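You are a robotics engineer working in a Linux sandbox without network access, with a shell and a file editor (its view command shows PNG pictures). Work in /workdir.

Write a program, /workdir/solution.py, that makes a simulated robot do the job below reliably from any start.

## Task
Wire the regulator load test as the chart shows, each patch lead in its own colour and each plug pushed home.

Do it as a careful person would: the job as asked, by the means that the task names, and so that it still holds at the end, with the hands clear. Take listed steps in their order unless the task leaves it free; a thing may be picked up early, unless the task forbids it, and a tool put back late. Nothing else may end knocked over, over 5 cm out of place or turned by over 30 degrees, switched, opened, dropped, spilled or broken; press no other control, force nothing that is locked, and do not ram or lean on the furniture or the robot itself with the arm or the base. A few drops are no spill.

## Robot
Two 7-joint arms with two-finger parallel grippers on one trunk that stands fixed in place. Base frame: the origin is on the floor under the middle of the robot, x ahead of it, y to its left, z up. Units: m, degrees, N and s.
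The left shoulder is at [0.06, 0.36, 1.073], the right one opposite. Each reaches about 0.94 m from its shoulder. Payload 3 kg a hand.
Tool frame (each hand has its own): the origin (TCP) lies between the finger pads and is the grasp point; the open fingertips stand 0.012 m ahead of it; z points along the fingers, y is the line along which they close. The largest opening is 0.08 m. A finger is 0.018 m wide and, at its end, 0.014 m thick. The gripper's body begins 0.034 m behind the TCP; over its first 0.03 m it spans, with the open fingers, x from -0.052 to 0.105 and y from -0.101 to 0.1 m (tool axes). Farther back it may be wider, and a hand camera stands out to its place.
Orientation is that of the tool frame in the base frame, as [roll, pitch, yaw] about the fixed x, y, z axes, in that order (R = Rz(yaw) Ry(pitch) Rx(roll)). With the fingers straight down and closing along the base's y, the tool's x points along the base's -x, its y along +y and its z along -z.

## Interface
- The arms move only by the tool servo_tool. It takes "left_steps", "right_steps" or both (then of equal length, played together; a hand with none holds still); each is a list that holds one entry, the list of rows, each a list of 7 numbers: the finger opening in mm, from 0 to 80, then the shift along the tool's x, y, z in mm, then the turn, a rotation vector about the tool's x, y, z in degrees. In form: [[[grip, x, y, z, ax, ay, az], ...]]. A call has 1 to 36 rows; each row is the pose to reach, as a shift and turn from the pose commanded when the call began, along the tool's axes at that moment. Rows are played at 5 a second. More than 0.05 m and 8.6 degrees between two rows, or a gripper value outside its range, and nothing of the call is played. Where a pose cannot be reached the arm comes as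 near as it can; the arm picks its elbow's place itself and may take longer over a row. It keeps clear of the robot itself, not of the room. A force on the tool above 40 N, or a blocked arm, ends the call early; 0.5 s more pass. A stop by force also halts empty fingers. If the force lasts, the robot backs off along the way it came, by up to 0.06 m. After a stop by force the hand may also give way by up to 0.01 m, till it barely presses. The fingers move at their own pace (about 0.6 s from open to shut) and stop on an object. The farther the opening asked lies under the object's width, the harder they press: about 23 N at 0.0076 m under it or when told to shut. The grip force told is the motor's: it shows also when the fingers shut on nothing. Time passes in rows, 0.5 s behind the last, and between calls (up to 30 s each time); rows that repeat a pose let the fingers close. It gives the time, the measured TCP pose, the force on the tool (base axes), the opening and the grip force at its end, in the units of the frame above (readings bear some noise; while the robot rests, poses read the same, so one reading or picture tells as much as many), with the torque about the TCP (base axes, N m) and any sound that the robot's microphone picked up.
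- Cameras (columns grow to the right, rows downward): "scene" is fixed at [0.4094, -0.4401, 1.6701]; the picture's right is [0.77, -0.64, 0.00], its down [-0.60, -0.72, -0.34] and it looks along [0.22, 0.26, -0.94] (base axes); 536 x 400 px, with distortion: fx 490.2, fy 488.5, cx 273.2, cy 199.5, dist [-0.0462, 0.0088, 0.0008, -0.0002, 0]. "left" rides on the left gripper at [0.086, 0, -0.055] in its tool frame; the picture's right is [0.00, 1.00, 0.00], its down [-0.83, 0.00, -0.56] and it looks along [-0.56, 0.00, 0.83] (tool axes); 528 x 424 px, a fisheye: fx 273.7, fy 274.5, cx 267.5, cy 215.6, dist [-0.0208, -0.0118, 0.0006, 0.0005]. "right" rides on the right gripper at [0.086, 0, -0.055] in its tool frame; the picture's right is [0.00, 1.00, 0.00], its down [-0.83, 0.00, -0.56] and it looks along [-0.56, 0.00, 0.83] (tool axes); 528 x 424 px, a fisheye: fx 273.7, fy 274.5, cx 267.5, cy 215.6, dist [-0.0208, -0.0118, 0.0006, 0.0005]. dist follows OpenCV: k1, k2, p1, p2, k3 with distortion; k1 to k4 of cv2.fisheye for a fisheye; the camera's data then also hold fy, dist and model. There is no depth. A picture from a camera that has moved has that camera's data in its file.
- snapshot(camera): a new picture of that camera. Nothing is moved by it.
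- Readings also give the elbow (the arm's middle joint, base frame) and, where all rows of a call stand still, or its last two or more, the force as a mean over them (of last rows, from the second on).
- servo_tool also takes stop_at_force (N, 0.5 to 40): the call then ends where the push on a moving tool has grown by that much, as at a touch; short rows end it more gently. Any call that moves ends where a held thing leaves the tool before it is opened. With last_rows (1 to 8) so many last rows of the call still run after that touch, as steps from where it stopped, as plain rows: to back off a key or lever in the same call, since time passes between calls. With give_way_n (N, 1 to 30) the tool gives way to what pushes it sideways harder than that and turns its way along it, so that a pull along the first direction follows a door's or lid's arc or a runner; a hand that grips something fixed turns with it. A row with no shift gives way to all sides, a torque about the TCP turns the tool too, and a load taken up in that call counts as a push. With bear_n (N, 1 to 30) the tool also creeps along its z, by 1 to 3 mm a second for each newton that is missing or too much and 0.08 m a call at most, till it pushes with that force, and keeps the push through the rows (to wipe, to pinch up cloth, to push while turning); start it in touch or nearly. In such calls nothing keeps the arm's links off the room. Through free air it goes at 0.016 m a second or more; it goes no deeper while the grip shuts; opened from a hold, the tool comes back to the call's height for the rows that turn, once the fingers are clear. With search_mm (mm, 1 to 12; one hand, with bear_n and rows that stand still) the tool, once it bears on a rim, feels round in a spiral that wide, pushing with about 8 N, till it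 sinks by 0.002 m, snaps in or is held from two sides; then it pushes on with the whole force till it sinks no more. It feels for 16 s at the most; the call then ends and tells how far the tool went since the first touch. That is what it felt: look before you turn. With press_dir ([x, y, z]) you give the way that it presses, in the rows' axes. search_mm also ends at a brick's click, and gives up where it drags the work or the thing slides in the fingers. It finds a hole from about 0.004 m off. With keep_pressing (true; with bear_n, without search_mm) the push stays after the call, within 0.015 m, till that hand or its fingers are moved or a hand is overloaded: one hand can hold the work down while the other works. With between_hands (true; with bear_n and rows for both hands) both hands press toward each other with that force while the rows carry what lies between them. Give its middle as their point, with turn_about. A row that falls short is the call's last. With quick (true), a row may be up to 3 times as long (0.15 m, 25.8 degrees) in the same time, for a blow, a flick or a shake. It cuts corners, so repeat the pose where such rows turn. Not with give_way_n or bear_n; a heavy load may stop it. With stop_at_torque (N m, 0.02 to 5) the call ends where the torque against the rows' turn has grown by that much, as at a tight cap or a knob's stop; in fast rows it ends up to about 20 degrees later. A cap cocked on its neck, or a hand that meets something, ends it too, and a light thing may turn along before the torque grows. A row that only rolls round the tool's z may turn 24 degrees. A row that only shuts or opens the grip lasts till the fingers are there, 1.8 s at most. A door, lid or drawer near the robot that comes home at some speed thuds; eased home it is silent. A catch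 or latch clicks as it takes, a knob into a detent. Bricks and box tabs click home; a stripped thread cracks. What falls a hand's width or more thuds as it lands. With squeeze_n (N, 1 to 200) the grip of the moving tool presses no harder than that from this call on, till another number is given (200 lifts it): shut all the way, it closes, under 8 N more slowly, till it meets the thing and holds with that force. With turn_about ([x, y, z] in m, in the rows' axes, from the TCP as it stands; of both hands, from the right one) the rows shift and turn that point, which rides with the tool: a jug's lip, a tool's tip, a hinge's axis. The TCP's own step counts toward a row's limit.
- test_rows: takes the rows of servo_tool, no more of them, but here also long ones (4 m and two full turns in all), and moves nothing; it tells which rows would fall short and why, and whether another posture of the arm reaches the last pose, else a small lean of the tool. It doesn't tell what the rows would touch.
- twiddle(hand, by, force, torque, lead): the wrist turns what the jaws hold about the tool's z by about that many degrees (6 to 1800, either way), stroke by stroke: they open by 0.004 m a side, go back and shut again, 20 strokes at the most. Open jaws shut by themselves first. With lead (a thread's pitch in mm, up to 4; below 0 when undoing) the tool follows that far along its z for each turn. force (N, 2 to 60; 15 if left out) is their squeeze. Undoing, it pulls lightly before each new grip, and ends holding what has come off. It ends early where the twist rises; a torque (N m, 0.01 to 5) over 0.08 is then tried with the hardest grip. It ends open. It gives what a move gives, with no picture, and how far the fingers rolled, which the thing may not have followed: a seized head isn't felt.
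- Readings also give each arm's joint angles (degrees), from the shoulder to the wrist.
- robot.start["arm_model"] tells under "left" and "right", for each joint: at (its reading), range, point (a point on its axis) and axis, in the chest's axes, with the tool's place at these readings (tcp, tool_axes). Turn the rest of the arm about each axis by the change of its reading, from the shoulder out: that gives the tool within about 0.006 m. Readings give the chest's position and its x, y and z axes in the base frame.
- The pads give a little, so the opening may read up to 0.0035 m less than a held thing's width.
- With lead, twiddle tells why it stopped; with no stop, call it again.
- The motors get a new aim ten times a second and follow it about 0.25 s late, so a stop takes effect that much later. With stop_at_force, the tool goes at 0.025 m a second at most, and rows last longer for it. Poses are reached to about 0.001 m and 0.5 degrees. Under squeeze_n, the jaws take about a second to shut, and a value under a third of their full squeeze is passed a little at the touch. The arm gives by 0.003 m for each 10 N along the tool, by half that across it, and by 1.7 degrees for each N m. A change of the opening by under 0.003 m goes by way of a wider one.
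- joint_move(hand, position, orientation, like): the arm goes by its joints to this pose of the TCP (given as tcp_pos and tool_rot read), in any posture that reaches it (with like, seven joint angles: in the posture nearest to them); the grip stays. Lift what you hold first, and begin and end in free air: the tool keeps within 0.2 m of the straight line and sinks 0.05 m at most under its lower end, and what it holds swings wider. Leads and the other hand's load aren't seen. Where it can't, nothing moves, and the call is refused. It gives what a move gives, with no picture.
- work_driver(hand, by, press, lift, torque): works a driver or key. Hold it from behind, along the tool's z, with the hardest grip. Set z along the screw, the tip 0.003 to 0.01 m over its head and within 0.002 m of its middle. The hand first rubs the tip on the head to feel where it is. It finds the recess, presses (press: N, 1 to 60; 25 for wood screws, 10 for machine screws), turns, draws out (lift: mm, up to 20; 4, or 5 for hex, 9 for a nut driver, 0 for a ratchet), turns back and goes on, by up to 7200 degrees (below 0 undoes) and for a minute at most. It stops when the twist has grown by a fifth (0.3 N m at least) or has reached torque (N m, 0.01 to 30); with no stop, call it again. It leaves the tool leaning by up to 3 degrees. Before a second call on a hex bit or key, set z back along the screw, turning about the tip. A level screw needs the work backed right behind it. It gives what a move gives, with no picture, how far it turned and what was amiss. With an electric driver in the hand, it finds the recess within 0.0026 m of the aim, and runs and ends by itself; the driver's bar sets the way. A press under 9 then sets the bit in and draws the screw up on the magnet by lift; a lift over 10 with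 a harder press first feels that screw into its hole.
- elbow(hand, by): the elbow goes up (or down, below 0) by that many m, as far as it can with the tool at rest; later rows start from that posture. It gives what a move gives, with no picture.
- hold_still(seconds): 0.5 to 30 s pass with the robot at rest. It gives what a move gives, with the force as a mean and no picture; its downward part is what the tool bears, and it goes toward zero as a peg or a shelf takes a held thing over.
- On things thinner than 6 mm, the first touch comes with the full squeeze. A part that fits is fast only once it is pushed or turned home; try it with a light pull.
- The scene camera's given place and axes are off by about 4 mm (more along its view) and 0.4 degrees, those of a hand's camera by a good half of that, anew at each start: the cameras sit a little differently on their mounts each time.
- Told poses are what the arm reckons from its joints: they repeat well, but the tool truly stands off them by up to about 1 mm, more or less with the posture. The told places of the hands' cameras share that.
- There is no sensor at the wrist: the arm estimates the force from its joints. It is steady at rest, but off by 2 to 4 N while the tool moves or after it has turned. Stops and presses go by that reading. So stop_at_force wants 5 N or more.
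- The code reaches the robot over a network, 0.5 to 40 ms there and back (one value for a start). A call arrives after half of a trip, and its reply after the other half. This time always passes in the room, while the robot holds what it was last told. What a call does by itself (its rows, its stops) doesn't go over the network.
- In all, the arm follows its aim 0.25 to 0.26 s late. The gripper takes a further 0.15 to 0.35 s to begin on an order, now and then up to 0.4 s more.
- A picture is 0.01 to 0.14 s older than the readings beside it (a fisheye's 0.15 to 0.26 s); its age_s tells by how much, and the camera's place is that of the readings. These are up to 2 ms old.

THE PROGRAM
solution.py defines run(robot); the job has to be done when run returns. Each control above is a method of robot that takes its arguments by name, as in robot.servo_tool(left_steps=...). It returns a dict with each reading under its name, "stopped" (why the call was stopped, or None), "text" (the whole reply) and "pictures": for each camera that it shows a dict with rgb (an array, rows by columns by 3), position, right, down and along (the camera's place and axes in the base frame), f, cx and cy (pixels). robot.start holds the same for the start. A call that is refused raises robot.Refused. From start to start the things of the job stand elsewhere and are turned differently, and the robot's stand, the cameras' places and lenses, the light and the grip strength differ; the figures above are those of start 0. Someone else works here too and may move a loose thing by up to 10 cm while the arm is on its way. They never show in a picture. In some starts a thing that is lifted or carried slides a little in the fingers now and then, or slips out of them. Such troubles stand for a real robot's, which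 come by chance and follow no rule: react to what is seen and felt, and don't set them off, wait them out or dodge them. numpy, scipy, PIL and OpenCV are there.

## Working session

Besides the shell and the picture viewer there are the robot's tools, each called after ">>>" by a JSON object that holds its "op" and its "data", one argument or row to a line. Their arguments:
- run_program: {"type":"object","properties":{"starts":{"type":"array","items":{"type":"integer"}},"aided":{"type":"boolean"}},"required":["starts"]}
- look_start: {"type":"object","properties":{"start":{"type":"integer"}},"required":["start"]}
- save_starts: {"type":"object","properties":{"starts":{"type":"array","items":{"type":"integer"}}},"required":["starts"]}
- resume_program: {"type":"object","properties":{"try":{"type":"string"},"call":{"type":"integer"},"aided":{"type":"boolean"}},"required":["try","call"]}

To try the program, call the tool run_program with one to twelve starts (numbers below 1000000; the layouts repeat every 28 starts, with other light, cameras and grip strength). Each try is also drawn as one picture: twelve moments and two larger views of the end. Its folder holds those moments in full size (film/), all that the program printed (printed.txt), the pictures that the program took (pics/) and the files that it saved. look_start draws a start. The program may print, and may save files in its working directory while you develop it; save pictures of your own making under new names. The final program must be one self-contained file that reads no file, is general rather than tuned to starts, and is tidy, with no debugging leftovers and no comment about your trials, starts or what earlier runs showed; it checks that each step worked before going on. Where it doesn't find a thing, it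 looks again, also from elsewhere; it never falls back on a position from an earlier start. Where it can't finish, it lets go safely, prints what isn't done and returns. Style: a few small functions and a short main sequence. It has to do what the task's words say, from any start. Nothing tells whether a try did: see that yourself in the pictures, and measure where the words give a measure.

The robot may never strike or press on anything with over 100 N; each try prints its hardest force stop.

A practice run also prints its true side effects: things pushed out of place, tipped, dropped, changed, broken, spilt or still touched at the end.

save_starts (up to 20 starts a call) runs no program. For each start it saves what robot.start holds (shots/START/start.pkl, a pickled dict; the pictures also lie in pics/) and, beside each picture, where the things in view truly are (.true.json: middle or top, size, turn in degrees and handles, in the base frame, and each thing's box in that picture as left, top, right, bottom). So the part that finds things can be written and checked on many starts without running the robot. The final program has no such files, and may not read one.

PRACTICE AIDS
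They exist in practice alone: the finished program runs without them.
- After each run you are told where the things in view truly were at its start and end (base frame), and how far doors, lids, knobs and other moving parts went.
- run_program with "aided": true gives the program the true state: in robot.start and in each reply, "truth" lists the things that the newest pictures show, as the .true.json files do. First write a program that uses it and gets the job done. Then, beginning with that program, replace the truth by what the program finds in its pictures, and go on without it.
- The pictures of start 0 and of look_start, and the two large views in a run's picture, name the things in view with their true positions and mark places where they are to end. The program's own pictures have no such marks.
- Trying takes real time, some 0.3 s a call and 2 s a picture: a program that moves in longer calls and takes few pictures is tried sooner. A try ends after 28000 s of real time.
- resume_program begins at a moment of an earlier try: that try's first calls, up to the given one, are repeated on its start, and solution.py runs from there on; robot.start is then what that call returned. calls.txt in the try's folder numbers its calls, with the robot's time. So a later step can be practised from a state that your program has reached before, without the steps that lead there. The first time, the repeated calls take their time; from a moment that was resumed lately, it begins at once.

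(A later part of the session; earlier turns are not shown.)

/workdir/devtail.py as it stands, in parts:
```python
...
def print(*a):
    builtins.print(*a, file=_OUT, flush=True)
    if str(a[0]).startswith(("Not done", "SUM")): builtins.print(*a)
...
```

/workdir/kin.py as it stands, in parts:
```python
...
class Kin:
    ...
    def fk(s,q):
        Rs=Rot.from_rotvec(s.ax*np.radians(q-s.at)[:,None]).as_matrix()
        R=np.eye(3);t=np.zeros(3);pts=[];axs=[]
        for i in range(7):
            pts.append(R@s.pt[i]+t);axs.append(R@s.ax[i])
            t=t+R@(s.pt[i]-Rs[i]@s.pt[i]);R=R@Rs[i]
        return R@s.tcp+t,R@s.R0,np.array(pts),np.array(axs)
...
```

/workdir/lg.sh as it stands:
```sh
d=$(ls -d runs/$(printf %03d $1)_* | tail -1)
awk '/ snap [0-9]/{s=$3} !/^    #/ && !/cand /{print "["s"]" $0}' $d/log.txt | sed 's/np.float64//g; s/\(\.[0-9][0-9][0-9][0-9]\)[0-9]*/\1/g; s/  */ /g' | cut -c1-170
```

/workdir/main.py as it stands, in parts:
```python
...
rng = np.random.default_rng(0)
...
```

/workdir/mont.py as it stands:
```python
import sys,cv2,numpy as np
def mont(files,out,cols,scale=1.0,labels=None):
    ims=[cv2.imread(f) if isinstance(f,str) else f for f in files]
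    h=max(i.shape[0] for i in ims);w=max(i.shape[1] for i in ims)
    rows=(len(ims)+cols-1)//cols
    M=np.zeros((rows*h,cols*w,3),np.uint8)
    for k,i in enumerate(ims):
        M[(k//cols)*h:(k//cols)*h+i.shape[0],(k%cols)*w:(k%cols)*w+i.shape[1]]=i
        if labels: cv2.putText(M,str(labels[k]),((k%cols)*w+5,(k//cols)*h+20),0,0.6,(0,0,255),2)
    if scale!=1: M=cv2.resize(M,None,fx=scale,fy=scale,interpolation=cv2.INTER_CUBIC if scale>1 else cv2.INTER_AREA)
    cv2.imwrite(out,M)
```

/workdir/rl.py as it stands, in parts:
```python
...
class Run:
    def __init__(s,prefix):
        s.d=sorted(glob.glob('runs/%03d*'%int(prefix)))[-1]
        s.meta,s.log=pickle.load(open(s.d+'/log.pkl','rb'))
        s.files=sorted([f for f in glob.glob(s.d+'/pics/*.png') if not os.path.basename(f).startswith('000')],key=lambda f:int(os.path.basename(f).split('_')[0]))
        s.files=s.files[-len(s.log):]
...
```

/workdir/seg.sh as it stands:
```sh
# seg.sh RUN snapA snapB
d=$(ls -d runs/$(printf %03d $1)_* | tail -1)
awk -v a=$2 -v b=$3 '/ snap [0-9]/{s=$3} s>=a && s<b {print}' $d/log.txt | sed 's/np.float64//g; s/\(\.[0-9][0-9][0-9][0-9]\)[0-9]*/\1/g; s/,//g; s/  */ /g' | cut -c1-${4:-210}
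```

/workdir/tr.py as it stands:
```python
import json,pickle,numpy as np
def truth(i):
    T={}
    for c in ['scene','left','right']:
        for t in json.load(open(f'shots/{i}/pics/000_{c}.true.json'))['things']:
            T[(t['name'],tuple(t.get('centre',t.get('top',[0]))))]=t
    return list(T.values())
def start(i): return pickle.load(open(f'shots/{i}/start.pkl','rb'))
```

>>> {"op": "run_program", "data": {
  "starts": [0,1,3],
  "aided": true
}}

```text
start 0: the program ran to its end; ended at 685 s after 572 calls; force stops 3, the hardest at 40 N; side effects: none; picture: runs/011_start0/film.png
truly, at the start (base frame, m): yellow patch lead middle [0.675, -0.072, 0.767]; yellow patch plug middle [0.636, -0.048, 0.756], turned -93.0 degrees; yellow patch plug middle [0.634, -0.092, 0.756], turned -92.0 degrees; green patch lead middle [0.593, -0.174, 0.753]; green patch plug middle [0.497, -0.157, 0.756], turned -86.0 degrees; green patch plug middle [0.5, -0.201, 0.756], turned -86.0 degrees; black patch lead middle [0.655, -0.264, 0.757]; black patch plug middle [0.571, -0.237, 0.756], turned -65.0 degrees; black patch plug middle [0.589, -0.277, 0.756], turned -65.0 degrees; red patch lead middle [0.584, -0.413, 0.753]; red patch plug middle [0.512, -0.347, 0.756], turned -119.0 degrees; red patch plug middle [0.491, -0.386, 0.756], turned -119.0 degrees; blue patch lead middle [0.668, -0.459, 0.759]; blue patch plug middle [0.595, -0.471, 0.756], turned -60.0 degrees; blue patch plug middle [0.617, -0.509, 0.756], turned -60.0 degrees; logic analyser middle [0.59, 0.13, 0.758], turned 7.0 degrees
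truly, at the end (base frame, m): yellow patch lead middle [0.715, -0.199, 0.845]; yellow patch plug middle [0.714, -0.11, 0.799], turned -135.0 degrees; yellow patch plug middle [0.714, -0.271, 0.799], turned -88.0 degrees; green patch lead middle [0.705, -0.391, 0.814]; green patch plug middle [0.714, -0.391, 0.799], turned -90.0 degrees; green patch plug middle [0.714, -0.45, 0.799], turned -1.0 degrees; black patch lead middle [0.734, -0.298, 0.863]; black patch plug middle [0.714, -0.212, 0.799], turned -89.0 degrees; black patch plug middle [0.714, -0.311, 0.799], turned -90.0 degrees; red patch lead middle [0.743, -0.124, 0.883]; red patch plug middle [0.714, -0.07, 0.799], turned -91.0 degrees; red patch plug middle [0.714, -0.172, 0.799], turned -46.0 degrees; blue patch lead middle [0.715, -0.441, 0.861]; blue patch plug middle [0.714, -0.351, 0.799], turned -90.0 degrees; blue patch plug middle [0.714, -0.49, 0.799], turned -88.0 degrees; wiring chart middle [0.921, -0.253, 0.883], turned -90.0 degrees
truly, parts that move: brown kit box left front ear turns from 90 (shut) to 0 (open) degrees: -0 at the start, -0 to -0 on the way, -0 at the end
SUM cpu 41 calls 572 pics 82

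start 1: the program ran to its end; ended at 668 s after 555 calls; force stops 0; side effects: none; picture: runs/011_start1/film.png
truly, at the start (base frame, m): yellow patch lead middle [0.562, 0.053, 0.753]; yellow patch plug middle [0.472, 0.091, 0.756], turned -100.0 degrees; yellow patch plug middle [0.465, 0.048, 0.756], turned -100.0 degrees; green patch lead middle [0.603, -0.082, 0.753]; green patch plug middle [0.535, -0.041, 0.756], turned -104.0 degrees; green patch plug middle [0.524, -0.084, 0.756], turned -104.0 degrees; black patch lead middle [0.604, -0.253, 0.755]; black patch plug middle [0.544, -0.267, 0.756], turned -101.0 degrees; black patch plug middle [0.535, -0.31, 0.756], turned -101.0 degrees; red patch lead middle [0.546, -0.316, 0.753]; red patch plug middle [0.474, -0.251, 0.756], turned -119.0 degrees; red patch plug middle [0.452, -0.29, 0.756], turned -119.0 degrees; blue patch lead middle [0.592, -0.413, 0.767]; blue patch plug middle [0.522, -0.37, 0.756], turned -113.0 degrees; blue patch plug middle [0.505, -0.411, 0.756], turned -113.0 degrees; logic analyser middle [0.54, 0.23, 0.758], turned 7.0 degrees
truly, at the end (base frame, m): yellow patch lead middle [0.668, -0.09, 0.842]; yellow patch plug middle [0.664, -0.01, 0.799], turned 180.0 degrees; yellow patch plug middle [0.664, -0.171, 0.799], turned -90.0 degrees; green patch lead middle [0.653, -0.307, 0.82]; green patch plug middle [0.664, -0.291, 0.799], turned -90.0 degrees; green patch plug middle [0.664, -0.35, 0.8], turned -25.0 degrees; black patch lead middle [0.691, -0.151, 0.829]; black patch plug middle [0.664, -0.112, 0.799], turned -90.0 degrees; black patch plug middle [0.664, -0.211, 0.799], turned 58.0 degrees; red patch lead middle [0.669, -0.03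, 0.888]; red patch plug middle [0.664, 0.03, 0.799], turned -49.0 degrees; red patch plug middle [0.664, -0.072, 0.799], turned -135.0 degrees; blue patch lead middle [0.652, -0.316, 0.825]; blue patch plug middle [0.664, -0.251, 0.8], turned -94.0 degrees; blue patch plug middle [0.664, -0.39, 0.799], turned -45.0 degrees; brown kit box inner wall middle [0.437, 0.43, 0.751], turned to 0.0 degrees (shut 90.0, open 0.0)
truly, parts that move: brown kit box inner wall turns from 90 (shut) to 0 (open) degrees: 0 at the start, 0 to 0 on the way, 0 at the end
SUM cpu 44 calls 555 pics 84

start 3: the program ran to its end; ended at 483 s after 396 calls; force stops 0; side effects: none; picture: runs/011_start3/film.png
truly, at the start (base frame, m): yellow patch lead middle [0.635, 0.006, 0.753]; yellow patch plug middle [0.569, 0.078, 0.756], turned -124.0 degrees; yellow patch plug middle [0.544, 0.042, 0.756], turned -124.0 degrees; green patch lead middle [0.622, -0.075, 0.753]; green patch plug middle [0.535, -0.031, 0.756], turned -104.0 degrees; green patch plug middle [0.525, -0.074, 0.756], turned -104.0 degrees; black patch lead middle [0.702, -0.17, 0.758]; black patch plug middle [0.614, -0.135, 0.756], turned -77.0 degrees; black patch plug middle [0.624, -0.178, 0.756], turned -77.0 degrees; red patch lead middle [0.629, -0.178, 0.753]; red patch plug middle [0.531, -0.18, 0.756], turned -76.0 degrees; red patch plug middle [0.542, -0.223, 0.756], turned -76.0 degrees; blue patch lead middle [0.726, -0.502, 0.753]; blue patch plug middle [0.651, -0.44, 0.756], turned -116.0 degrees; blue patch plug middle [0.631, -0.48, 0.756], turned -116.0 degrees; logic analyser middle [0.64, 0.23, 0.758], turned 7.0 degrees
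truly, at the end (base frame, m): yellow patch lead middle [0.635, 0.006, 0.753]; yellow patch plug middle [0.569, 0.078, 0.756], turned -124.0 degrees; yellow patch plug middle [0.544, 0.042, 0.756], turned -124.0 degrees; green patch lead middle [0.763, -0.288, 0.818]; green patch plug middle [0.764, -0.291, 0.799], turned -89.0 degrees; green patch plug middle [0.764, -0.35, 0.799], turned 91.0 degrees; black patch lead middle [0.759, -0.193, 0.865]; black patch plug middle [0.764, -0.112, 0.799], turned -90.0 degrees; black patch plug middle [0.764, -0.211, 0.799], turned -90.0 degrees; red patch lead middle [0.808, -0.024, 0.831]; red patch plug middle [0.764, 0.03, 0.799], turned -179.0 degrees; red patch plug middle [0.764, -0.072, 0.799], turned -91.0 degrees; blue patch lead middle [0.768, -0.339, 0.832]; blue patch plug middle [0.764, -0.251, 0.799], turned -91.0 degrees; blue patch plug middle [0.764, -0.39, 0.799], turned -45.0 degrees; brown kit box inner wall middle [0.537, 0.43, 0.751], turned to 0.0 degrees (shut 90.0, open 0.0)
truly, parts that move: brown kit box inner wall turns from 90 (shut) to 0 (open) degrees: 0 at the start, 0 to 0 on the way, 0 at the end
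Not done: the yellow lead isn't plugged into METER COM.
Not done: the yellow lead isn't plugged into IN +.
SUM cpu 35 calls 396 pics 64
```

```bash
cd /workdir; cat > rd.sh <<'E'
# rd.sh 11.3 -> folder
n=${1%%.*}; s=${1#*.}; [ "$n" = "$1" ] && s='*'
ls -d runs/$(printf %03d $n)_start$s | tail -1
E
sed -i 's#^d=.*#d=$(sh rd.sh $1)#' lg.sh seg.sh
sed -i "s#s.d=sorted(glob.glob('runs/%03d\*'%int(prefix)))\[-1\]#s.d=os.popen('sh rd.sh %s'%prefix).read().strip()#" rl.py
sh lg.sh 11.3 | grep -v "TRUE far\|TRUE prior\| close [a-z]* \[" | tail -22; grep -n "above 40\|blocked\|backed" runs/011_start0/log.txt | cut -c1-250; grep -h stopped runs/011_*/log.txt | sed 's/.*stopped in row [0-9]*//' | cut -c1-60 | sort | uniq -c
```

```text
[48] TRUE held red err [ 0.3 -0.5 0.4] pitch 89.7 true 89 yaw 52.5 true -1
[48] depth 1.8
[48] searched 10.7
[48] pushed 16.1 snap [ 0.7653 -0.0727 0.7719]
[49]== red SUPPLY + True
[51]red ranked [[0.12, 0.0]] [([-0.167, 0.056, 0.757], [34.0, 4.0])]
[51] grasp cost 0.12 [ 0.6008 -0.1209 0.7663] gap 22 lean 46 tilt 40
[53] TRUE close red err [1.8 1.4 1.7] pitch -2.9 true 0 yaw 33.5 true 33
[53] grasp cost 0.26 [ 0.6017 -0.1213 0.7673] gap 22 lean 53 tilt 40
[53] lay [ 0.6 -0.128 0.766] [-180. -37. -165.]
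[54] held fit [(0.541, [2.4, 0.0, 0.0, 2.3]), (0.484, [2.5, 1.0, 3.5, 2.3])]
[54] TRUE held red err [ 0.7 -0.5 -0. ] pitch 89.7 true 88 yaw 13.1 true -90
[54] depth 2.6
[54] searched 12.4
[54] pushed 16.7 snap [0.7651 0.0295 0.7713]
[55]== red METER A True
[57]yellow ranked [] [([-0.024, 0.386, 0.762], [-38.0, 20.0]), ([0.005, 0.39, 0.758], [-163.0, 11.0])]
[59]yellow ranked [] [([0.005, 0.392, 0.757], [-165.0, 10.0]), ([-0.021, 0.39, 0.759], [-29.0, 15.0])]
[61]yellow ranked [] [([-0.022, 0.389, 0.76], [-30.0, 16.0]), ([0.005, 0.39, 0.758], [-161.0, 12.0])]
[62]Not done: the yellow lead isn't plugged into METER COM.
[62]Not done: the yellow lead isn't plugged into IN +.
[63]SUM cpu 35 calls 396 pics 64
381:    #259 t354 servo [0.707, -0.4906, 0.8388] [-179.8, 41.0, 179.9] F [-2.1, -0.3, 3.3] gap 0.0115 q [-50, 50, 50, 117, 50, -26, -80]   stopped in row 7 (right hand): the arm was blocked (forearm on something outside); the com 
391:    #266 t362 servo [0.7052, -0.4898, 0.8204] [179.7, 41.0, 179.7] F [-0.7, -2.8, -1.5] gap 0.0115 q [-50, 53, 50, 117, 46, -27, -79] {'bear_n': 6, 'search_mm': 5}  stopped in row 2 (right hand): the arm was blocked (forearm on something outside)
403:    #274 t376 servo [0.7082, -0.4898, 0.8156] [-179.0, 41.7, -178.7] F [-1.5, 0.8, 1.6] gap 0.0112 q [-50, 54, 49, 117, 42, -28, -76] {'bear_n': 6, 'search_mm': 5}  stopped in row 2 (right hand): the arm was blocked (forearm on something outside)
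405:    #275 t379 servo [0.7089, -0.4886, 0.8139] [-177.4, 42.4, -177.5] F [-2.9, -0.9, -1.8] gap 0.0112 q [-50, 55, 49, 117, 40, -30, -76] {'stop_at_force': 26}  stopped in row 7 (right hand): the arm was blocked (forearm on something outside); the 
      1     #267 t326 hold_ [0.6294, -0.3862, 0.8423] [-179.2, 34.9,
     18  (right hand): it sank and bears again, or is held from two 
     18  (right hand): the arm was blocked (forearm on something out
     61  (right hand): the force on the tool changed by as much as w
      3  (right hand): the force on the tool passed its limit at 40 
      2  (right hand): the held thing left the tool; the commanded p
```

```bash
cd /workdir && sh lg.sh 11.0 | grep -v "TRUE far\|TRUE held\| close [a-z]* \[\|held fit" | cut -c1-120
```

```text
[6]calib 17 [5.6, 0.2, -0.1, -5.1, -0.3, -0.6, 0.7, 0.2, 2.7, -2.9, -0.0, 0.4, -0.0, -1.4, 0.0, -0.2, 0.0, 1.1] 0.31 [ 0
[8]black ranked [[0.05, 0.0], [0.25, 1.0]] [([-0.141, 0.045, 0.757], [24.0, -3.0]), ([-0.122, 0.005, 0.756], [24.0, -2.0
[8] grasp cost 0.05 [ 0.5786 -0.2338 0.7652] gap 22 lean 43 tilt 50
[10] TRUE close black err [0.9 0.4 0. ] pitch 0.0 true 0 yaw 24.9 true 25
[10] grasp cost 0.00 [ 0.5783 -0.2336 0.7646] gap 22 lean 40 tilt 50
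[11] TRUE prior black err [-0.5 -0.1 1.2] pitch 89.8 true 89 yaw -20.8 true 0
[11] depth 6.9
[11] pushed 16.1 snap [ 0.7151 -0.212 0.7719]
[12]== black SUPPLY - True
[14]black ranked [[0.22, 0.0]] [([-0.116, 0.007, 0.756], [21.0, -1.0])]
[14] grasp cost 0.22 [ 0.6023 -0.2728 0.7658] gap 22 lean 51 tilt 40
[16] TRUE close black err [1.2 0.3 2.3] pitch -1.9 true 0 yaw 21.9 true 22
[16] grasp cost 0.24 [ 0.6026 -0.2736 0.7679] gap 22 lean 52 tilt 40
[16] lay [ 0.574 -0.266 0.766] [-180. -38. -165.]
[17] TRUE prior black err [0. 0.1 0.4] pitch 89.7 true 90 yaw 180.0 true 0
[17] depth 1.3
[17] searched 11.3
[17] pushed 16.5 snap [ 0.7142 -0.3109 0.7715]
[18]== black IN - True
[20]green ranked [[0.0, 0.0], [0.0, 1.0]] [([-0.214, 0.124, 0.756], [3.0, -0.0]), ([-0.211, 0.08, 0.756], [3.0, 0.0])]
[20] grasp cost 0.00 [ 0.5055 -0.1566 0.7646] gap 22 lean 40 tilt 50
[22] TRUE close green err [ 1.3 -0.1 0. ] pitch 0.0 true 0 yaw 4.2 true 4
[22] grasp cost 0.00 [ 0.5053 -0.1566 0.7646] gap 22 lean 40 tilt 50
[23] TRUE prior green err [1.4 0.2 2.7] pitch 89.7 true 88 yaw -49.5 true 0
[23] depth 7.4
[23] pushed 15.9 snap [ 0.7158 -0.391 0.7721]
[24]== green OUT + True
[26]green ranked [[0.01, 0.0]] [([-0.164, -0.011, 0.756], [-54.0, -0.0])]
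[26] grasp cost 0.01 [ 0.5536 -0.2957 0.7646] gap 22 lean 40 tilt 50
[28] TRUE close green err [1.7 0. 0. ] pitch 0.0 true 0 yaw -54.2 true 126
[28] grasp cost 0.00 [ 0.5538 -0.2957 0.7646] gap 22 lean 40 tilt 50
[29] TRUE prior green err [ 1.4 -0.4 -0.2] pitch 89.7 true 81 yaw -14.2 true 135
[29] depth 0.8
[29] searched 2.5
[30] TRUE prior green err [ 2.5 0.1 -1.4] pitch 89.9 true 71 yaw -72.4 true 137
[30] depth 1.6
[30] searched 2.6
[31] TRUE prior green err [ 2.5 0.7 -0.9] pitch 89.8 true 68 yaw -179.9 true 138
[31] depth 2.5
[31] searched 16.0
[31] pushed 16.3 [ 0.7022 -0.4536 0.7717]
[31] pushed 15.3 [ 0.7151 -0.4499 0.7727]
[31] lay [ 0.551 -0.292 0.765] [180. -50. 165.]
[31]== green LOAD + False
[33]green ranked [[0.0, 0.0]] [([-0.17, -0.007, 0.756], [-83.0, -0.0])]
[33] grasp cost 0.00 [ 0.5453 -0.2927 0.7646] gap 22 lean 40 tilt 50
[35] TRUE close green err [ 1.6 -0.3 0. ] pitch 0.0 true 0 yaw -82.7 true -84
[35] grasp cost 0.00 [ 0.5455 -0.2923 0.7646] gap 22 lean 40 tilt 50
[36] TRUE prior green err [-1.3 -0.6 -0.4] pitch 89.8 true 89 yaw -90.6 true 88
[36] depth 1.4
[36] searched 10.2
[36] pushed 15.8 snap [ 0.7136 -0.4499 0.7722]
[37]== green LOAD + True
[39]blue ranked [[0.61, 0.0], [0.84, 1.0]] [([-0.094, -0.227, 0.756], [29.0, -0.0]), ([-0.116, -0.188, 0.756], [29.0, -1
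[39] grasp cost 0.61 [ 0.6215 -0.5066 0.767 ] gap 22 lean 70 tilt 20
[41] TRUE close blue err [1. 0.8 0. ] pitch 0.0 true 0 yaw 29.4 true 30
[41] grasp cost 0.40 [ 0.6221 -0.506 0.7665] gap 22 lean 60 tilt 30
[41] lay [ 0.573 -0.507 0.767] [180. -30. 180.]
[42] TRUE prior blue err [-1.7 0.4 1.7] pitch 89.4 true 89 yaw 15.4 true 0
[42] depth 0.1
[42] searched 3.7
[43] TRUE prior blue err [-0.6 0. -0.7] pitch 89.4 true 90 yaw -28.9 true 0
[43] depth 0.3
[43] searched 8.4
[43] pushed 10.0 [ 0.7178 -0.4897 0.778 ]
[43] pushed 16.2 snap [ 0.7146 -0.49 0.7718]
[44]== blue LOAD - True
[46]blue ranked [[0.3, 0.0]] [([-0.085, -0.189, 0.76], [5.0, 15.0])]
[46] grasp cost 0.30 [ 0.6298 -0.4701 0.77 ] gap 22 lean 55 tilt 20
[48] TRUE close blue err [0.9 1. 0.8] pitch 17.0 true 16 yaw 6.0 true 1
[48] grasp cost 0.26 [ 0.6292 -0.4697 0.7708] gap 22 lean 53 tilt 20
[48] lay [ 0.562 -0.471 0.766] [180. -37. 180.]
[49] TRUE prior blue err [-0.4 0.4 1.6] pitch 89.7 true 89 yaw -110.5 true 0
[49] depth 1.1
[49] searched 10.3
[49] pushed 16.0 snap [ 0.7143 -0.3512 0.772 ]
[50]== blue OUT - True
[52]red ranked [[0.01, 0.0], [0.01, 1.0]] [([-0.2, -0.067, 0.756], [-30.0, -0.0]), ([-0.22, -0.106, 0.756], [-30.0, -1.0
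[52] grasp cost 0.01 [ 0.5194 -0.3506 0.7647] gap 22 lean 40 tilt 50
[54] TRUE close red err [ 2.1 -0. 0. ] pitch 0.0 true 0 yaw -29.3 true -29
[54] grasp cost 0.00 [ 0.5192 -0.3505 0.7646] gap 22 lean 40 tilt 50
[55] TRUE prior red err [-0.4 -0.2 1.3] pitch 89.9 true 89 yaw -37.0 true 0
[55] depth 1.5
[55] searched 10.4
[55] pushed 16.0 snap [ 0.7148 -0.0701 0.772 ]
[56]== red METER A True
[58]red ranked [[0.09, 0.0]] [([-0.1, 0.082, 0.761], [26.0, 15.0])]
[58] grasp cost 0.09 [ 0.6164 -0.1982 0.7705] gap 22 lean 45 tilt 30
[60] TRUE close red err [ 1. 0. -0.5] pitch 14.8 true 16 yaw 26.8 true 36
[60] grasp cost 0.30 [ 0.6152 -0.1989 0.7695] gap 22 lean 55 tilt 20
[60] lay [ 0.573 -0.206 0.767] [ 180. -35. -150.]
[61] TRUE prior red err [ 0.6 -0.4 -0.6] pitch 88.5 true 86 yaw 2.8 true 45
[61] depth 6.1
[61] pushed 16.1 snap [ 0.7156 -0.172 0.7719]
[62]== red SUPPLY + True
[64]yellow ranked [[0.85, 0.0], [0.61, 1.0]] [([-0.074, 0.232, 0.756], [-4.0, -2.0]), ([-0.076, 0.189, 0.756], [-4.0, -0
[64] grasp cost 0.61 [ 0.6399 -0.0922 0.767 ] gap 22 lean 70 tilt 20
[66] TRUE close yellow err [1.9 0.3 0. ] pitch 0.0 true 0 yaw -2.2 true -2
[66] grasp cost 0.80 [ 0.6381 -0.0918 0.767 ] gap 22 lean 80 tilt 10
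[66] lay [ 0.571 -0.123 0.767] [180. -10. 180.]
[67] TRUE prior yellow err [ 1.6 -0.4 3.7] pitch 84.7 true 82 yaw -2.0 true -2
[67] depth 5.8
[67] pushed 17.3 snap [ 0.7156 -0.271 0.7707]
[68]== yellow IN + True
[70]yellow ranked [[2.24, 0.0]] [([-0.04, 0.02, 0.769], [37.0, 37.0])]
[70] grasp cost 2.24 [ 0.6689 -0.2612 0.775 ] gap 31 lean 89 tilt -40
[72] TRUE close yellow err [3.4 2.5 2.6] pitch 29.0 true 29 yaw 38.4 true 25
[72] grasp cost 2.38 [ 0.6708 -0.2612 0.7743] gap 32 lean 87 tilt -30
[72] lay [ 0.674 -0.262 0.765] [-180. -3. -142.]
[73] TRUE prior yellow err [11.6 0.6 6.6] pitch -55.7 true 30 yaw 0.7 true 3
[73] lay [ 0.547 -0.243 0.785] [180. 25. 180.]
[73]== yellow METER COM False
[75]yellow ranked [[1.23, 0.0]] [([-0.078, 0.052, 0.756], [45.0, -0.0])]
[75] grasp cost 1.46 [ 0.6339 -0.2316 0.7674] gap 22 lean 110 tilt -20
[77] TRUE close yellow err [1.4 0.8 0. ] pitch 0.0 true 0 yaw 44.7 true 45
[77] grasp cost 1.69 [ 0.6326 -0.2331 0.7675] gap 22 lean 120 tilt -30
[77] lay [ 0.555 -0.243 0.769] [180. 25. 180.]
[78] TRUE prior yellow err [-1.2 0.1 2. ] pitch 76.0 true 78 yaw 0.2 true -44
[78] depth -1.5
[78] searched 5.9
[78] pushed 12.6 [ 0.7105 -0.1102 0.7754]
[78] pushed 17.8 snap [ 0.715 -0.1104 0.7702]
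[79]== yellow METER COM True
[81]SUM cpu 41 calls 572 pics 82
```

```bash
cd /workdir && sh seg.sh 11.0 72 74 230 | head -24; grep -h "blocked\|held thing" runs/011_start[13]/log.txt | sed 's/,//g; s/stopped in row//; s/(right hand)//' | cut -c1-220
```

```text
 #464 snap 72
 close yellow [0.98 0.88] [ 0.6758 -0.2604 0.7676] [38.4 29. ]
 TRUE far yellow err [2.8 2.5 4. ] pitch 36.7 true 29 yaw 36.8 true 25
 TRUE close yellow err [3.4 2.5 2.6] pitch 29.0 true 29 yaw 38.4 true 25
 grasp cost 2.38 [ 0.6708 -0.2612 0.7743] gap 32 lean 87 tilt -30
 #466 t590 servo [0.6706 -0.2605 0.7901] [179.9 30.0 -171.8] F [1.0 0.9 -0.3] gap 0.0318 q [12 41 6 104 122 -9 -116] 
 #467 t592 servo [0.6705 -0.2618 0.7736] [-179.7 29.7 -171.7] F [0.0 -0.7 -0.1] gap 0.0318 q [15 43 3 104 122 -7 -116] {'stop_at_force': 8} 
 #468 t593 servo [0.6694 -0.261 0.7736] [-179.7 29.7 -171.5] F [-2.8 1.5 -0.6] gap 0.0115 q [16 43 2 104 122 -7 -116] 
 #469 t594 servo [0.67 -0.2619 0.8132] [-179.7 29.7 -171.6] F [0.5 -0.5 -0.3] gap 0.0112 q [5 39 15 105 117 -14 -115] 
 #470 right hand would fall short: row 1 2 (row 1: joint 5 6 at its end (1 is at the shoulder); short by 0.051 m and 15.0 degrees; another posture of the arm reaches the last
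 #471 right hand would fall short: row 1 2 (row 1: joint 5 6 at its end (1 is at the shoulder); short by 0.05 m and 12.0 degrees; another posture of the arm reaches the last 
 #472 right hand would fall short: row 1 2 (row 1: joint 5 6 at its end (1 is at the shoulder); short by 0.061 m and 19.0 degrees; another posture of the arm reaches the last
 #473 right hand would fall short: row 1 2 (row 1: joint 5 6 at its end (1 is at the shoulder); short by 0.056 m and 16.0 degrees; another posture of the arm reaches the last
 #474 right hand would fall short: row 1 2 (row 1: joint 5 6 at its end (1 is at the shoulder); short by 0.05 m and 12.0 degrees; another posture of the arm reaches the last 
 #475 right hand would fall short: row 1 2 (row 1: joint 5 6 at its end (1 is at the shoulder); short by 0.047 m and 12.0 degrees; another posture of the arm reaches the last
 #476 right hand would fall short: row 1 2 (row 1: joint 5 6 at its end (1 is at the shoulder); short by 0.046 m and 10.0 degrees; another posture of the arm reaches the last
 #477 right hand would fall short: row 1 2 (row 1: joint 5 6 at its end (1 is at the shoulder); short by 0.048 m and 14.0 degrees; another posture of the arm reaches the last
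 #478 right hand would fall short: row 1 2 (row 1: joint 5 6 at its end (1 is at the shoulder); short by 0.058 m and 15.0 degrees; another posture of the arm reaches the last
 #479 right hand would fall short: row 1 2 (row 1: joint 5 6 at its end (1 is at the shoulder); short by 0.05 m and 11.0 degrees; another posture of the arm reaches the last 
 #480 right hand would fall short: row 1 2 (row 1: joint 5 6 at its end (1 is at the shoulder); short by 0.047 m and 9.0 degrees; another posture of the arm reaches the last 
 #481 right hand would fall short: row 1 2 (row 1: joint 5 6 at its end (1 is at the shoulder); short by 0.054 m and 14.0 degrees; another posture of the arm reaches the last
 #482 right hand would fall short: row 1 2 (row 1: joint 5 6 at its end (1 is at the shoulder); short by 0.056 m and 20.0 degrees; another posture of the arm reaches the last
 #483 right hand would fall short: row 1 2 (row 1: joint 5 6 at its end (1 is at the shoulder); short by 0.046 m and 14.0 degrees; another posture of the arm reaches the last
 #484 right hand would fall short: row 1 2 (row 1: joint 5 6 at its end (1 is at the shoulder); short by 0.048 m and 13.0 degrees; another posture of the arm reaches the last
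    #266 t326 servo [0.6306 -0.3829 0.8437] [-179.4 35.1 -179.4] F [3.3 7.5 8.1] gap 0.0112 q [-31 32 37 137 40 -26 -47]    7 : the arm was blocked (forearm on something outside); the com 
    #267 t326 hold_ [0.6294 -0.3862 0.8423] [-179.2 34.9 -179.8] F [1.3 -1.7 2.2] gap 0.0112 q [-31 32 36 137 40 -26 -47] {'seconds': 0.6}  stopped : the arm was blocked (forearm on something outside); the commanded po 
    #270 t329 servo [0.63 -0.3863 0.8431] [-179.1 35.0 -179.6] F [0.6 0.0 3.2] gap 0.0112 q [-31 32 36 137 40 -26 -47]    2 : the arm was blocked (forearm on something outside); the com 
    #271 t330 servo [0.6319 -0.3837 0.8428] [-179.0 35.3 -179.2] F [2.6 3.1 5.1] gap 0.0112 q [-31 33 36 137 39 -26 -47]    2 : the arm was blocked (forearm on something outside); the com 
    #272 t331 servo [0.631 -0.3852 0.8418] [-178.9 35.2 -179.4] F [0.2 2.7 -0.2] gap 0.0112 q [-30 33 36 137 40 -26 -47] {'stop_at_force': 9}   1 : the arm was blocked (forearm on something outside); the com 
    #273 t332 servo [0.6309 -0.3854 0.8417] [-178.9 35.2 -179.4] F [-0.6 0.6 -0.7] gap 0.0112 q [-30 33 36 137 40 -26 -47]    1 : the arm was blocked (forearm on something outside); the com 
    #277 t334 servo [0.6344 -0.3829 0.8428] [-178.8 35.8 -179.1] F [0.8 2.1 1.6] gap 0.0112 q [-30 33 36 136 39 -27 -47]    3 : the arm was blocked (forearm on something outside); the com 
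    #278 t335 servo [0.6343 -0.3835 0.8423] [-178.8 35.7 -179.1] F [1.5 2.5 1.0] gap 0.0112 q [-30 33 36 136 39 -27 -47]    1 : the arm was blocked (forearm on something outside); the com 
    #279 t336 servo [0.6338 -0.3847 0.8415] [-178.9 35.7 -179.3] F [-1.9 1.1 -1.0] gap 0.0112 q [-27 32 32 137 34 -26 -41] {'stop_at_force': 9}   1 : the arm was blocked (forearm on something outside); the com 
    #284 t340 servo [0.6393 -0.3851 0.8358] [-179.0 36.9 -179.3] F [-3.0 3.4 1.8] gap 0.0112 q [-28 34 33 136 32 -28 -40]    3 : the arm was blocked (forearm on something outside); the com 
    #285 t341 servo [0.6417 -0.3842 0.8363] [-178.8 37.6 -179.1] F [-2.1 1.7 0.1] gap 0.0112 q [-25 33 28 137 27 -28 -35]    3 : the arm was blocked (forearm on something outside); the com 
    #286 t343 servo [0.6476 -0.3833 0.8284] [-179.1 39.2 -179.3] F [0.7 1.6 1.5] gap 0.0112 q [-26 36 29 136 24 -31 -34] {'stop_at_force': 9}   7 : the arm was blocked (forearm on something outside); the com 
    #287 t344 servo [0.6476 -0.3842 0.828] [-179.1 39.1 -179.4] F [0.4 0.8 1.2] gap 0.0112 q [-26 36 29 136 24 -31 -34]    1 : the arm was blocked (forearm on something outside); the com 
    #288 t345 servo [0.6467 -0.3853 0.8281] [-179.1 39.1 -179.4] F [1.2 -0.3 -0.3] gap 0.0112 q [-22 35 24 136 20 -30 -28]    1 : the arm was blocked (forearm on something outside); the com 
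    #324 t389 servo [0.6561 -0.3887 0.8125] [-179.0 40.3 -179.2] F [-2.2 -2.4 1.8] gap 0.0115 q [-24 39 25 134 18 -32 -29] {'bear_n': 6 'search_mm': 5}   2 : the arm was blocked (forearm on something outside); the com 
    #360 t431 servo [0.5193 -0.0708 0.8451] [-179.8 4.1 -179.8] F [0.6 1.3 2.2] gap 0.0 q [26 20 6 131 -10 26 40]  thud  12 : the held thing left the tool; the commanded pose is now th 
    #392 t468 servo [0.5189 -0.0504 0.8441] [-179.9 1.6 -179.8] F [-0.8 0.5 0.7] gap 0.0 q [32 22 2 128 -4 30 37]  thud  7 : the held thing left the tool; the commanded pose is now the 
```

```bash
cd /workdir && cat kin.py; sh seg.sh 11.3 57 58 | head -24; python3 rl.py 11.3 2,56,57 3 1
```

```text
import numpy as np
from scipy.spatial.transform import Rotation as Rot
from scipy.optimize import least_squares
from tr import start
from lib0 import DOWN,rot
class Kin:
    def __init__(s,m,chest):
        s.at=np.array(m['at']);s.rng=np.array(m['range']);s.pt=np.array(m['point'])+chest;s.ax=np.array(m['axis']);s.ax/=np.linalg.norm(s.ax,axis=1)[:,None]
        s.tcp=np.array(m['tcp'])+chest;s.R0=np.array(m['tool_axes']).T
    def fk(s,q):
        Rs=Rot.from_rotvec(s.ax*np.radians(q-s.at)[:,None]).as_matrix()
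        R=np.eye(3);t=np.zeros(3);pts=[];axs=[]
        for i in range(7):
            pts.append(R@s.pt[i]+t);axs.append(R@s.ax[i])
            t=t+R@(s.pt[i]-Rs[i]@s.pt[i]);R=R@Rs[i]
        return R@s.tcp+t,R@s.R0,np.array(pts),np.array(axs)
    def ik(s,p,R,q0,q3=None,margin=2):
        def f(q):
            a,B,_,_=s.fk(q); r=np.r_[(a-p)*1000,Rot.from_matrix(B@R.T).as_rotvec(degrees=True)*3]
            return np.r_[r,(q[2]-q3)] if q3 is not None else np.r_[r,(q-q0)*0.003]
        lo,hi=s.rng[:,0]+margin,s.rng[:,1]-margin
        r=least_squares(f,np.clip(q0,lo+.1,hi-.1),bounds=(lo,hi)); return r.x,np.linalg.norm(r.fun[:6])
S=start(0); KR=Kin(S['arm_model']['right'],np.array(S['chest position']));KL=Kin(S['arm_model']['left'],np.array(S['chest position']))
 #380 snap 57
 cand yellow 0.38 [0.5752 0.0724 0.759 ] [138.2 -16.6]
 cand yellow 0.73 [0.7413 0.2067 0.7619] [-38.5 20.4]
 cand yellow 0.72 [0.7704 0.2107 0.7581] [-163. 10.9]
 cand yellow 0.72 [0.7702 0.211 0.7579] [-164.5 9.7]
 cand yellow 0.71 [0.7701 0.211 0.7578] [-163.9 9.7]
 cand yellow 0.69 [0.7706 0.2093 0.759 ] [-156. 14.1]
 cand yellow 0.67 [ 0.7355 -0.0267 0.7851] [145.8 37.4]
 cand yellow 0.67 [ 0.7343 -0.0275 0.7865] [148.1 38.4]
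 cand yellow 0.64 [ 0.7252 -0.0296 0.7975] [112.5 15.7]
 cand yellow 0.57 [0.742 0.0358 0.7783] [-104.8 -0. ]
yellow ranked [] [([-0.024 0.386 0.762] [-38.0 20.0]) ([0.005 0.39 0.758] [-163.0 11.0])]
 #381 t470 servo [0.6344 -0.2391 0.9405] [-179.9 -5.1 179.8] F [0.4 0.9 0.0] gap 0.0796 q [22 18 -11 114 6 54 8] 
 #382 t471 hold_ [0.6344 -0.2391 0.9405] [-179.9 -5.1 179.8] F [0.7 1.1 0.1] gap 0.0796 q [22 18 -11 114 6 54 8] {'seconds': 0.6} 
runs/011_start3 64 64
```

View /workdir/v/a.png

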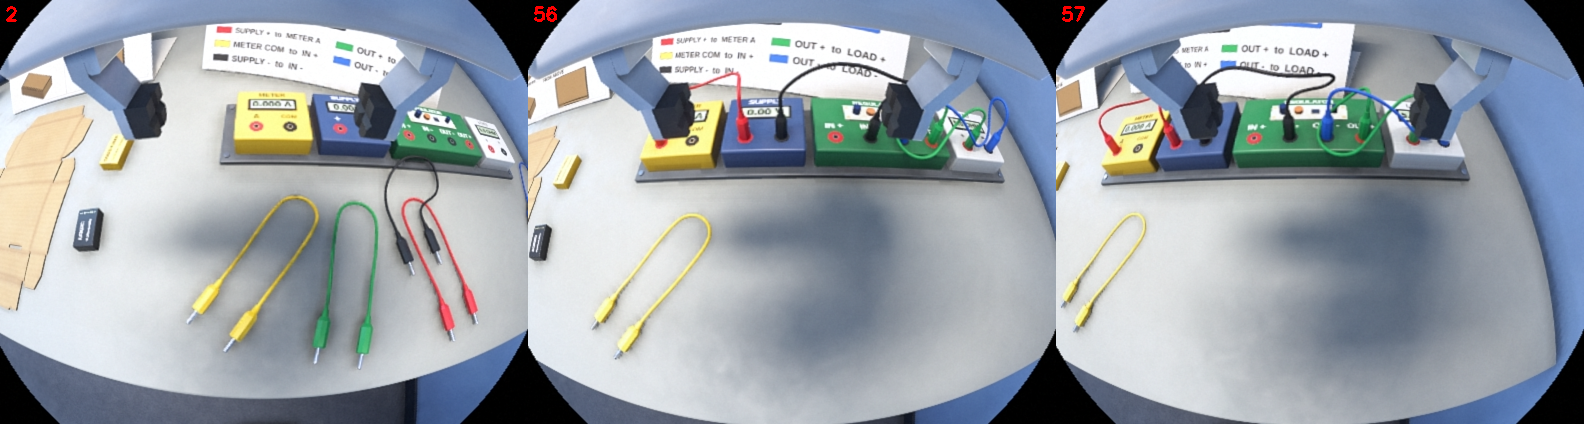

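```bash
cd /workdir && python3 - <<'E'
from kin import *
np.set_printoptions(suppress=True,precision=3,linewidth=200)
print(KR.rng.T)
for q in ([-31,32,37,137,40,-26,-47],[-22,35,24,136,20,-30,-28],[-24,39,25,134,18,-32,-29],[-50,50,50,117,50,-26,-80],[-50,55,49,117,40,-30,-76],[-21,38,24,125,26,-24,-35],[5,39,15,105,117,-14,-115]):
    p,R,pts,ax=KR.fk(np.array(q,float)); print(q,p,'elbow',pts[3],'w',pts[5],pts[6])
E
grep -h "servo\|elbow" runs/011_start1/log.txt | awk '{n=substr($1,2)+0} n>=240 && n<=268' | sed 's/,//g; s/F \[[^]]*\]//' | cut -c1-130;  grep -h "servo\|elbow" runs/011_start0/log.txt | awk '{n=substr($1,2)+0} n>=452 && n<=466 || n>=484 && n<=510' | sed 's/,//g; s/F \[[^]]*\]//' | cut -c1-190
```

```text
[[-164.  -99. -164.    6. -164.  -33. -209.]
 [ 164.   99.  164.  174.  164.  179.  119.]]
[-31, 32, 37, 137, 40, -26, -47] [ 0.63  -0.383  0.846] elbow [ 0.277 -0.432  1.306] w [ 0.462 -0.317  0.979] [ 0.573 -0.382  0.927]
[-22, 35, 24, 136, 20, -30, -28] [ 0.648 -0.384  0.828] elbow [ 0.298 -0.42   1.289] w [ 0.457 -0.341  0.939] [ 0.585 -0.383  0.905]
[-24, 39, 25, 134, 18, -32, -29] [ 0.654 -0.389  0.811] elbow [ 0.309 -0.433  1.272] w [ 0.462 -0.346  0.92 ] [ 0.59  -0.389  0.888]
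[-50, 50, 50, 117, 50, -26, -80] [ 0.706 -0.494  0.838] elbow [ 0.286 -0.531  1.236] w [ 0.56  -0.405  0.984] [ 0.641 -0.493  0.914]
[-50, 55, 49, 117, 40, -30, -76] [ 0.709 -0.494  0.814] elbow [ 0.294 -0.542  1.21 ] w [ 0.552 -0.404  0.948] [ 0.641 -0.491  0.887]
[-21, 38, 24, 125, 26, -24, -35] [ 0.706 -0.393  0.842] elbow [ 0.309 -0.42   1.276] w [ 0.517 -0.342  0.952] [ 0.642 -0.393  0.918]
[5, 39, 15, 105, 117, -14, -115] [ 0.672 -0.259  0.817] elbow [ 0.318 -0.316  1.269] w [ 0.59  -0.19   1.015] [ 0.623 -0.266  0.904]
    #243 t300 servo [0.5396 -0.2117 0.8519] [179.8 -10.2 -167.1]  gap 0.0032 q [38 19 -21 129 11 44 -4]    
    #246 t302 servo [0.5629 -0.3086 0.8381] [-179.8 -9.8 -167.4]  gap 0.0455 q [32 22 -25 129 12 42 -15]    
    #247 t304 servo [0.5619 -0.309 0.7923] [-179.9 -9.9 -167.3]  gap 0.0455 q [29 28 -22 128 16 37 -17]    
    #251 t306 servo [0.5631 -0.3074 0.7849] [180.0 -19.9 -166.8]  gap 0.0224 q [29 33 -22 120 13 50 -15]    
    #252 t308 servo [0.563 -0.308 0.7678] [-179.9 -19.8 -166.9]  gap 0.0224 q [28 35 -21 119 14 48 -16] {'stop_at_force': 8}   
    #253 t310 servo [0.5632 -0.3083 0.7677] [-179.8 -20.1 -166.7]  gap 0.0112 q [28 35 -21 119 14 49 -16]    
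    #254 t310 servo [0.5628 -0.3088 0.807] [-179.9 -20.2 -166.6]  gap 0.0112 q [29 30 -23 120 11 53 -15]    
    #256 t312 servo [0.4861 -0.3321 0.8072] [-179.9 -20.0 -166.6]  gap 0.0112 q [30 20 -24 137 8 45 -14]    
    #257 t313 servo [0.4864 -0.3328 0.792] [-180.0 -25.0 -164.8]  gap 0.0112 q [31 26 -25 132 9 50 -16]    
    #258 t314 servo [0.4855 -0.3322 0.7675] [-180.0 -24.9 -164.8]  gap 0.0112 q [30 29 -23 132 11 47 -17] {'stop_at_force': 10}   
    #259 t316 servo [0.4856 -0.3322 0.7674] [-180.0 -24.9 -164.8]  gap 0.0119 q [30 29 -23 132 11 47 -17] {'squeeze_n': 3}   
    #260 t317 servo [0.4887 -0.3316 0.7653] [179.9 -49.8 -164.8]  gap 0.0119 q [28 43 -22 110 7 79 -15]    
    #261 t318 servo [0.4884 -0.3318 0.7646] [179.9 -49.8 -164.8]  gap 0.0119 q [28 43 -22 110 7 79 -15] {'stop_at_force': 8}  stop
    #262 t319 servo [0.4885 -0.3318 0.7646] [179.8 -50.2 -164.7]  gap 0.0112 q [28 44 -22 110 7 80 -15] {'squeeze_n': 200}   
    #263 t320 servo [0.4881 -0.3319 0.82] [179.8 -50.3 -164.8]  gap 0.0112 q [28 36 -23 112 4 84 -14]    
    #264 t322 servo [0.4881 -0.3324 0.8404] [179.9 -9.9 -179.6]  gap 0.0112 q [31 12 -27 144 10 36 -4]    
    #265 t323 servo [0.5271 -0.3883 0.8467] [-180.0 9.8 -179.9]  gap 0.0112 q [22 12 -22 149 22 11 -20]    
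    #266 t326 servo [0.6306 -0.3829 0.8437] [-179.4 35.1 -179.4]  gap 0.0112 q [-31 32 37 137 40 -26 -47]   stopped in row 7 (righ
    #454 t579 servo [0.5849 -0.3309 0.9403] [-179.9 -4.7 -179.8]  gap 0.0801 q [58 15 -56 127 17 50 -9]    
    #458 t584 servo [0.6809 -0.3597 0.8593] [-179.9 40.0 -173.4]  gap 0.0038 q [20 30 -15 115 127 6 -122]    
    #461 t586 servo [0.6686 -0.262 0.8453] [180.0 40.1 -173.2]  gap 0.0448 q [36 34 -22 112 143 4 -127]    
    #462 t587 servo [0.6692 -0.2612 0.8007] [179.8 40.2 -173.2]  gap 0.0448 q [38 40 -24 110 149 8 -130]    
    #466 t590 servo [0.6706 -0.2605 0.7901] [179.9 30.0 -171.8]  gap 0.0318 q [12 41 6 104 122 -9 -116]    
    #495 t596 servo [0.6743 -0.2622 0.8141] [-179.7 29.7 -171.6]  gap 0.0112 q [3 40 17 104 117 -15 -116]    
    #496 t597 servo [0.6743 -0.2618 0.8058] [-177.9 17.9 -160.1]  gap 0.0112 q [-2 51 18 81 157 -33 -175]    ['right hand out of reach approached as far as the arm can: row 3 (row 3: joint 6
    #497 t598 servo [0.6721 -0.2624 0.8024] [-177.6 17.4 -159.0]  gap 0.0112 q [1 51 14 81 163 -33 -180] {'stop_at_force': 10}   ['right hand out of reach approached as far as the arm can: r
    #498 t600 servo [0.6721 -0.2624 0.8023] [-177.6 17.4 -159.0]  gap 0.0119 q [1 51 14 81 163 -33 -180] {'squeeze_n': 3}   
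    #499 t600 servo [0.6708 -0.2625 0.8005] [-177.4 17.0 -159.0]  gap 0.0119 q [1 51 14 81 163 -33 -180]    ['right hand out of reach approached as far as the arm can: row 2 (row 2: joint 5 
    #500 t601 servo [0.6699 -0.2627 0.7999] [-177.3 17.0 -159.0]  gap 0.0119 q [1 51 14 81 163 -33 -179] {'stop_at_force': 8}   ['right hand out of reach approached as far as the arm can: ro
    #501 t602 servo [0.67 -0.2626 0.8] [-177.4 17.1 -159.0]  gap 0.0112 q [1 51 14 81 163 -33 -179] {'squeeze_n': 200}   
    #502 t603 servo [0.6681 -0.2629 0.8188] [-177.2 17.7 -158.9]  gap 0.0112 q [0 48 14 83 162 -33 -179]    
    #503 t604 servo [0.6682 -0.2627 0.8188] [-177.2 17.7 -158.9]  gap 0.0112 q [0 48 14 83 162 -33 -179]    ['right hand out of reach approached as far as the arm can: row 1 (row 1: joint 5 
    #504 t605 servo [0.6401 -0.2096 0.8098] [-178.6 15.8 -166.5]  gap 0.0112 q [10 47 10 86 162 -33 -164]    ['right hand out of reach approached as far as the arm can: row 3 (row 3: joint 5
    #505 t607 servo [0.6874 -0.1537 0.7983] [-178.0 31.0 -175.8]  gap 0.0112 q [28 50 -3 84 146 -21 -127]   stopped in row 6 (right hand): the force on the tool passed its limit at 40 N (the
    #508 t610 servo [0.6125 -0.1155 0.8612] [179.8 21.4 -179.6]  gap 0.0112 q [31 41 -3 89 165 -32 -140]    ['right hand out of reach approached as far as the arm can: row 5 (row 5: joint 5 
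    #509 t610 servo [0.6122 -0.1164 0.8693] [179.8 21.4 -179.6]  gap 0.0112 q [31 40 -3 89 165 -33 -140]    
```

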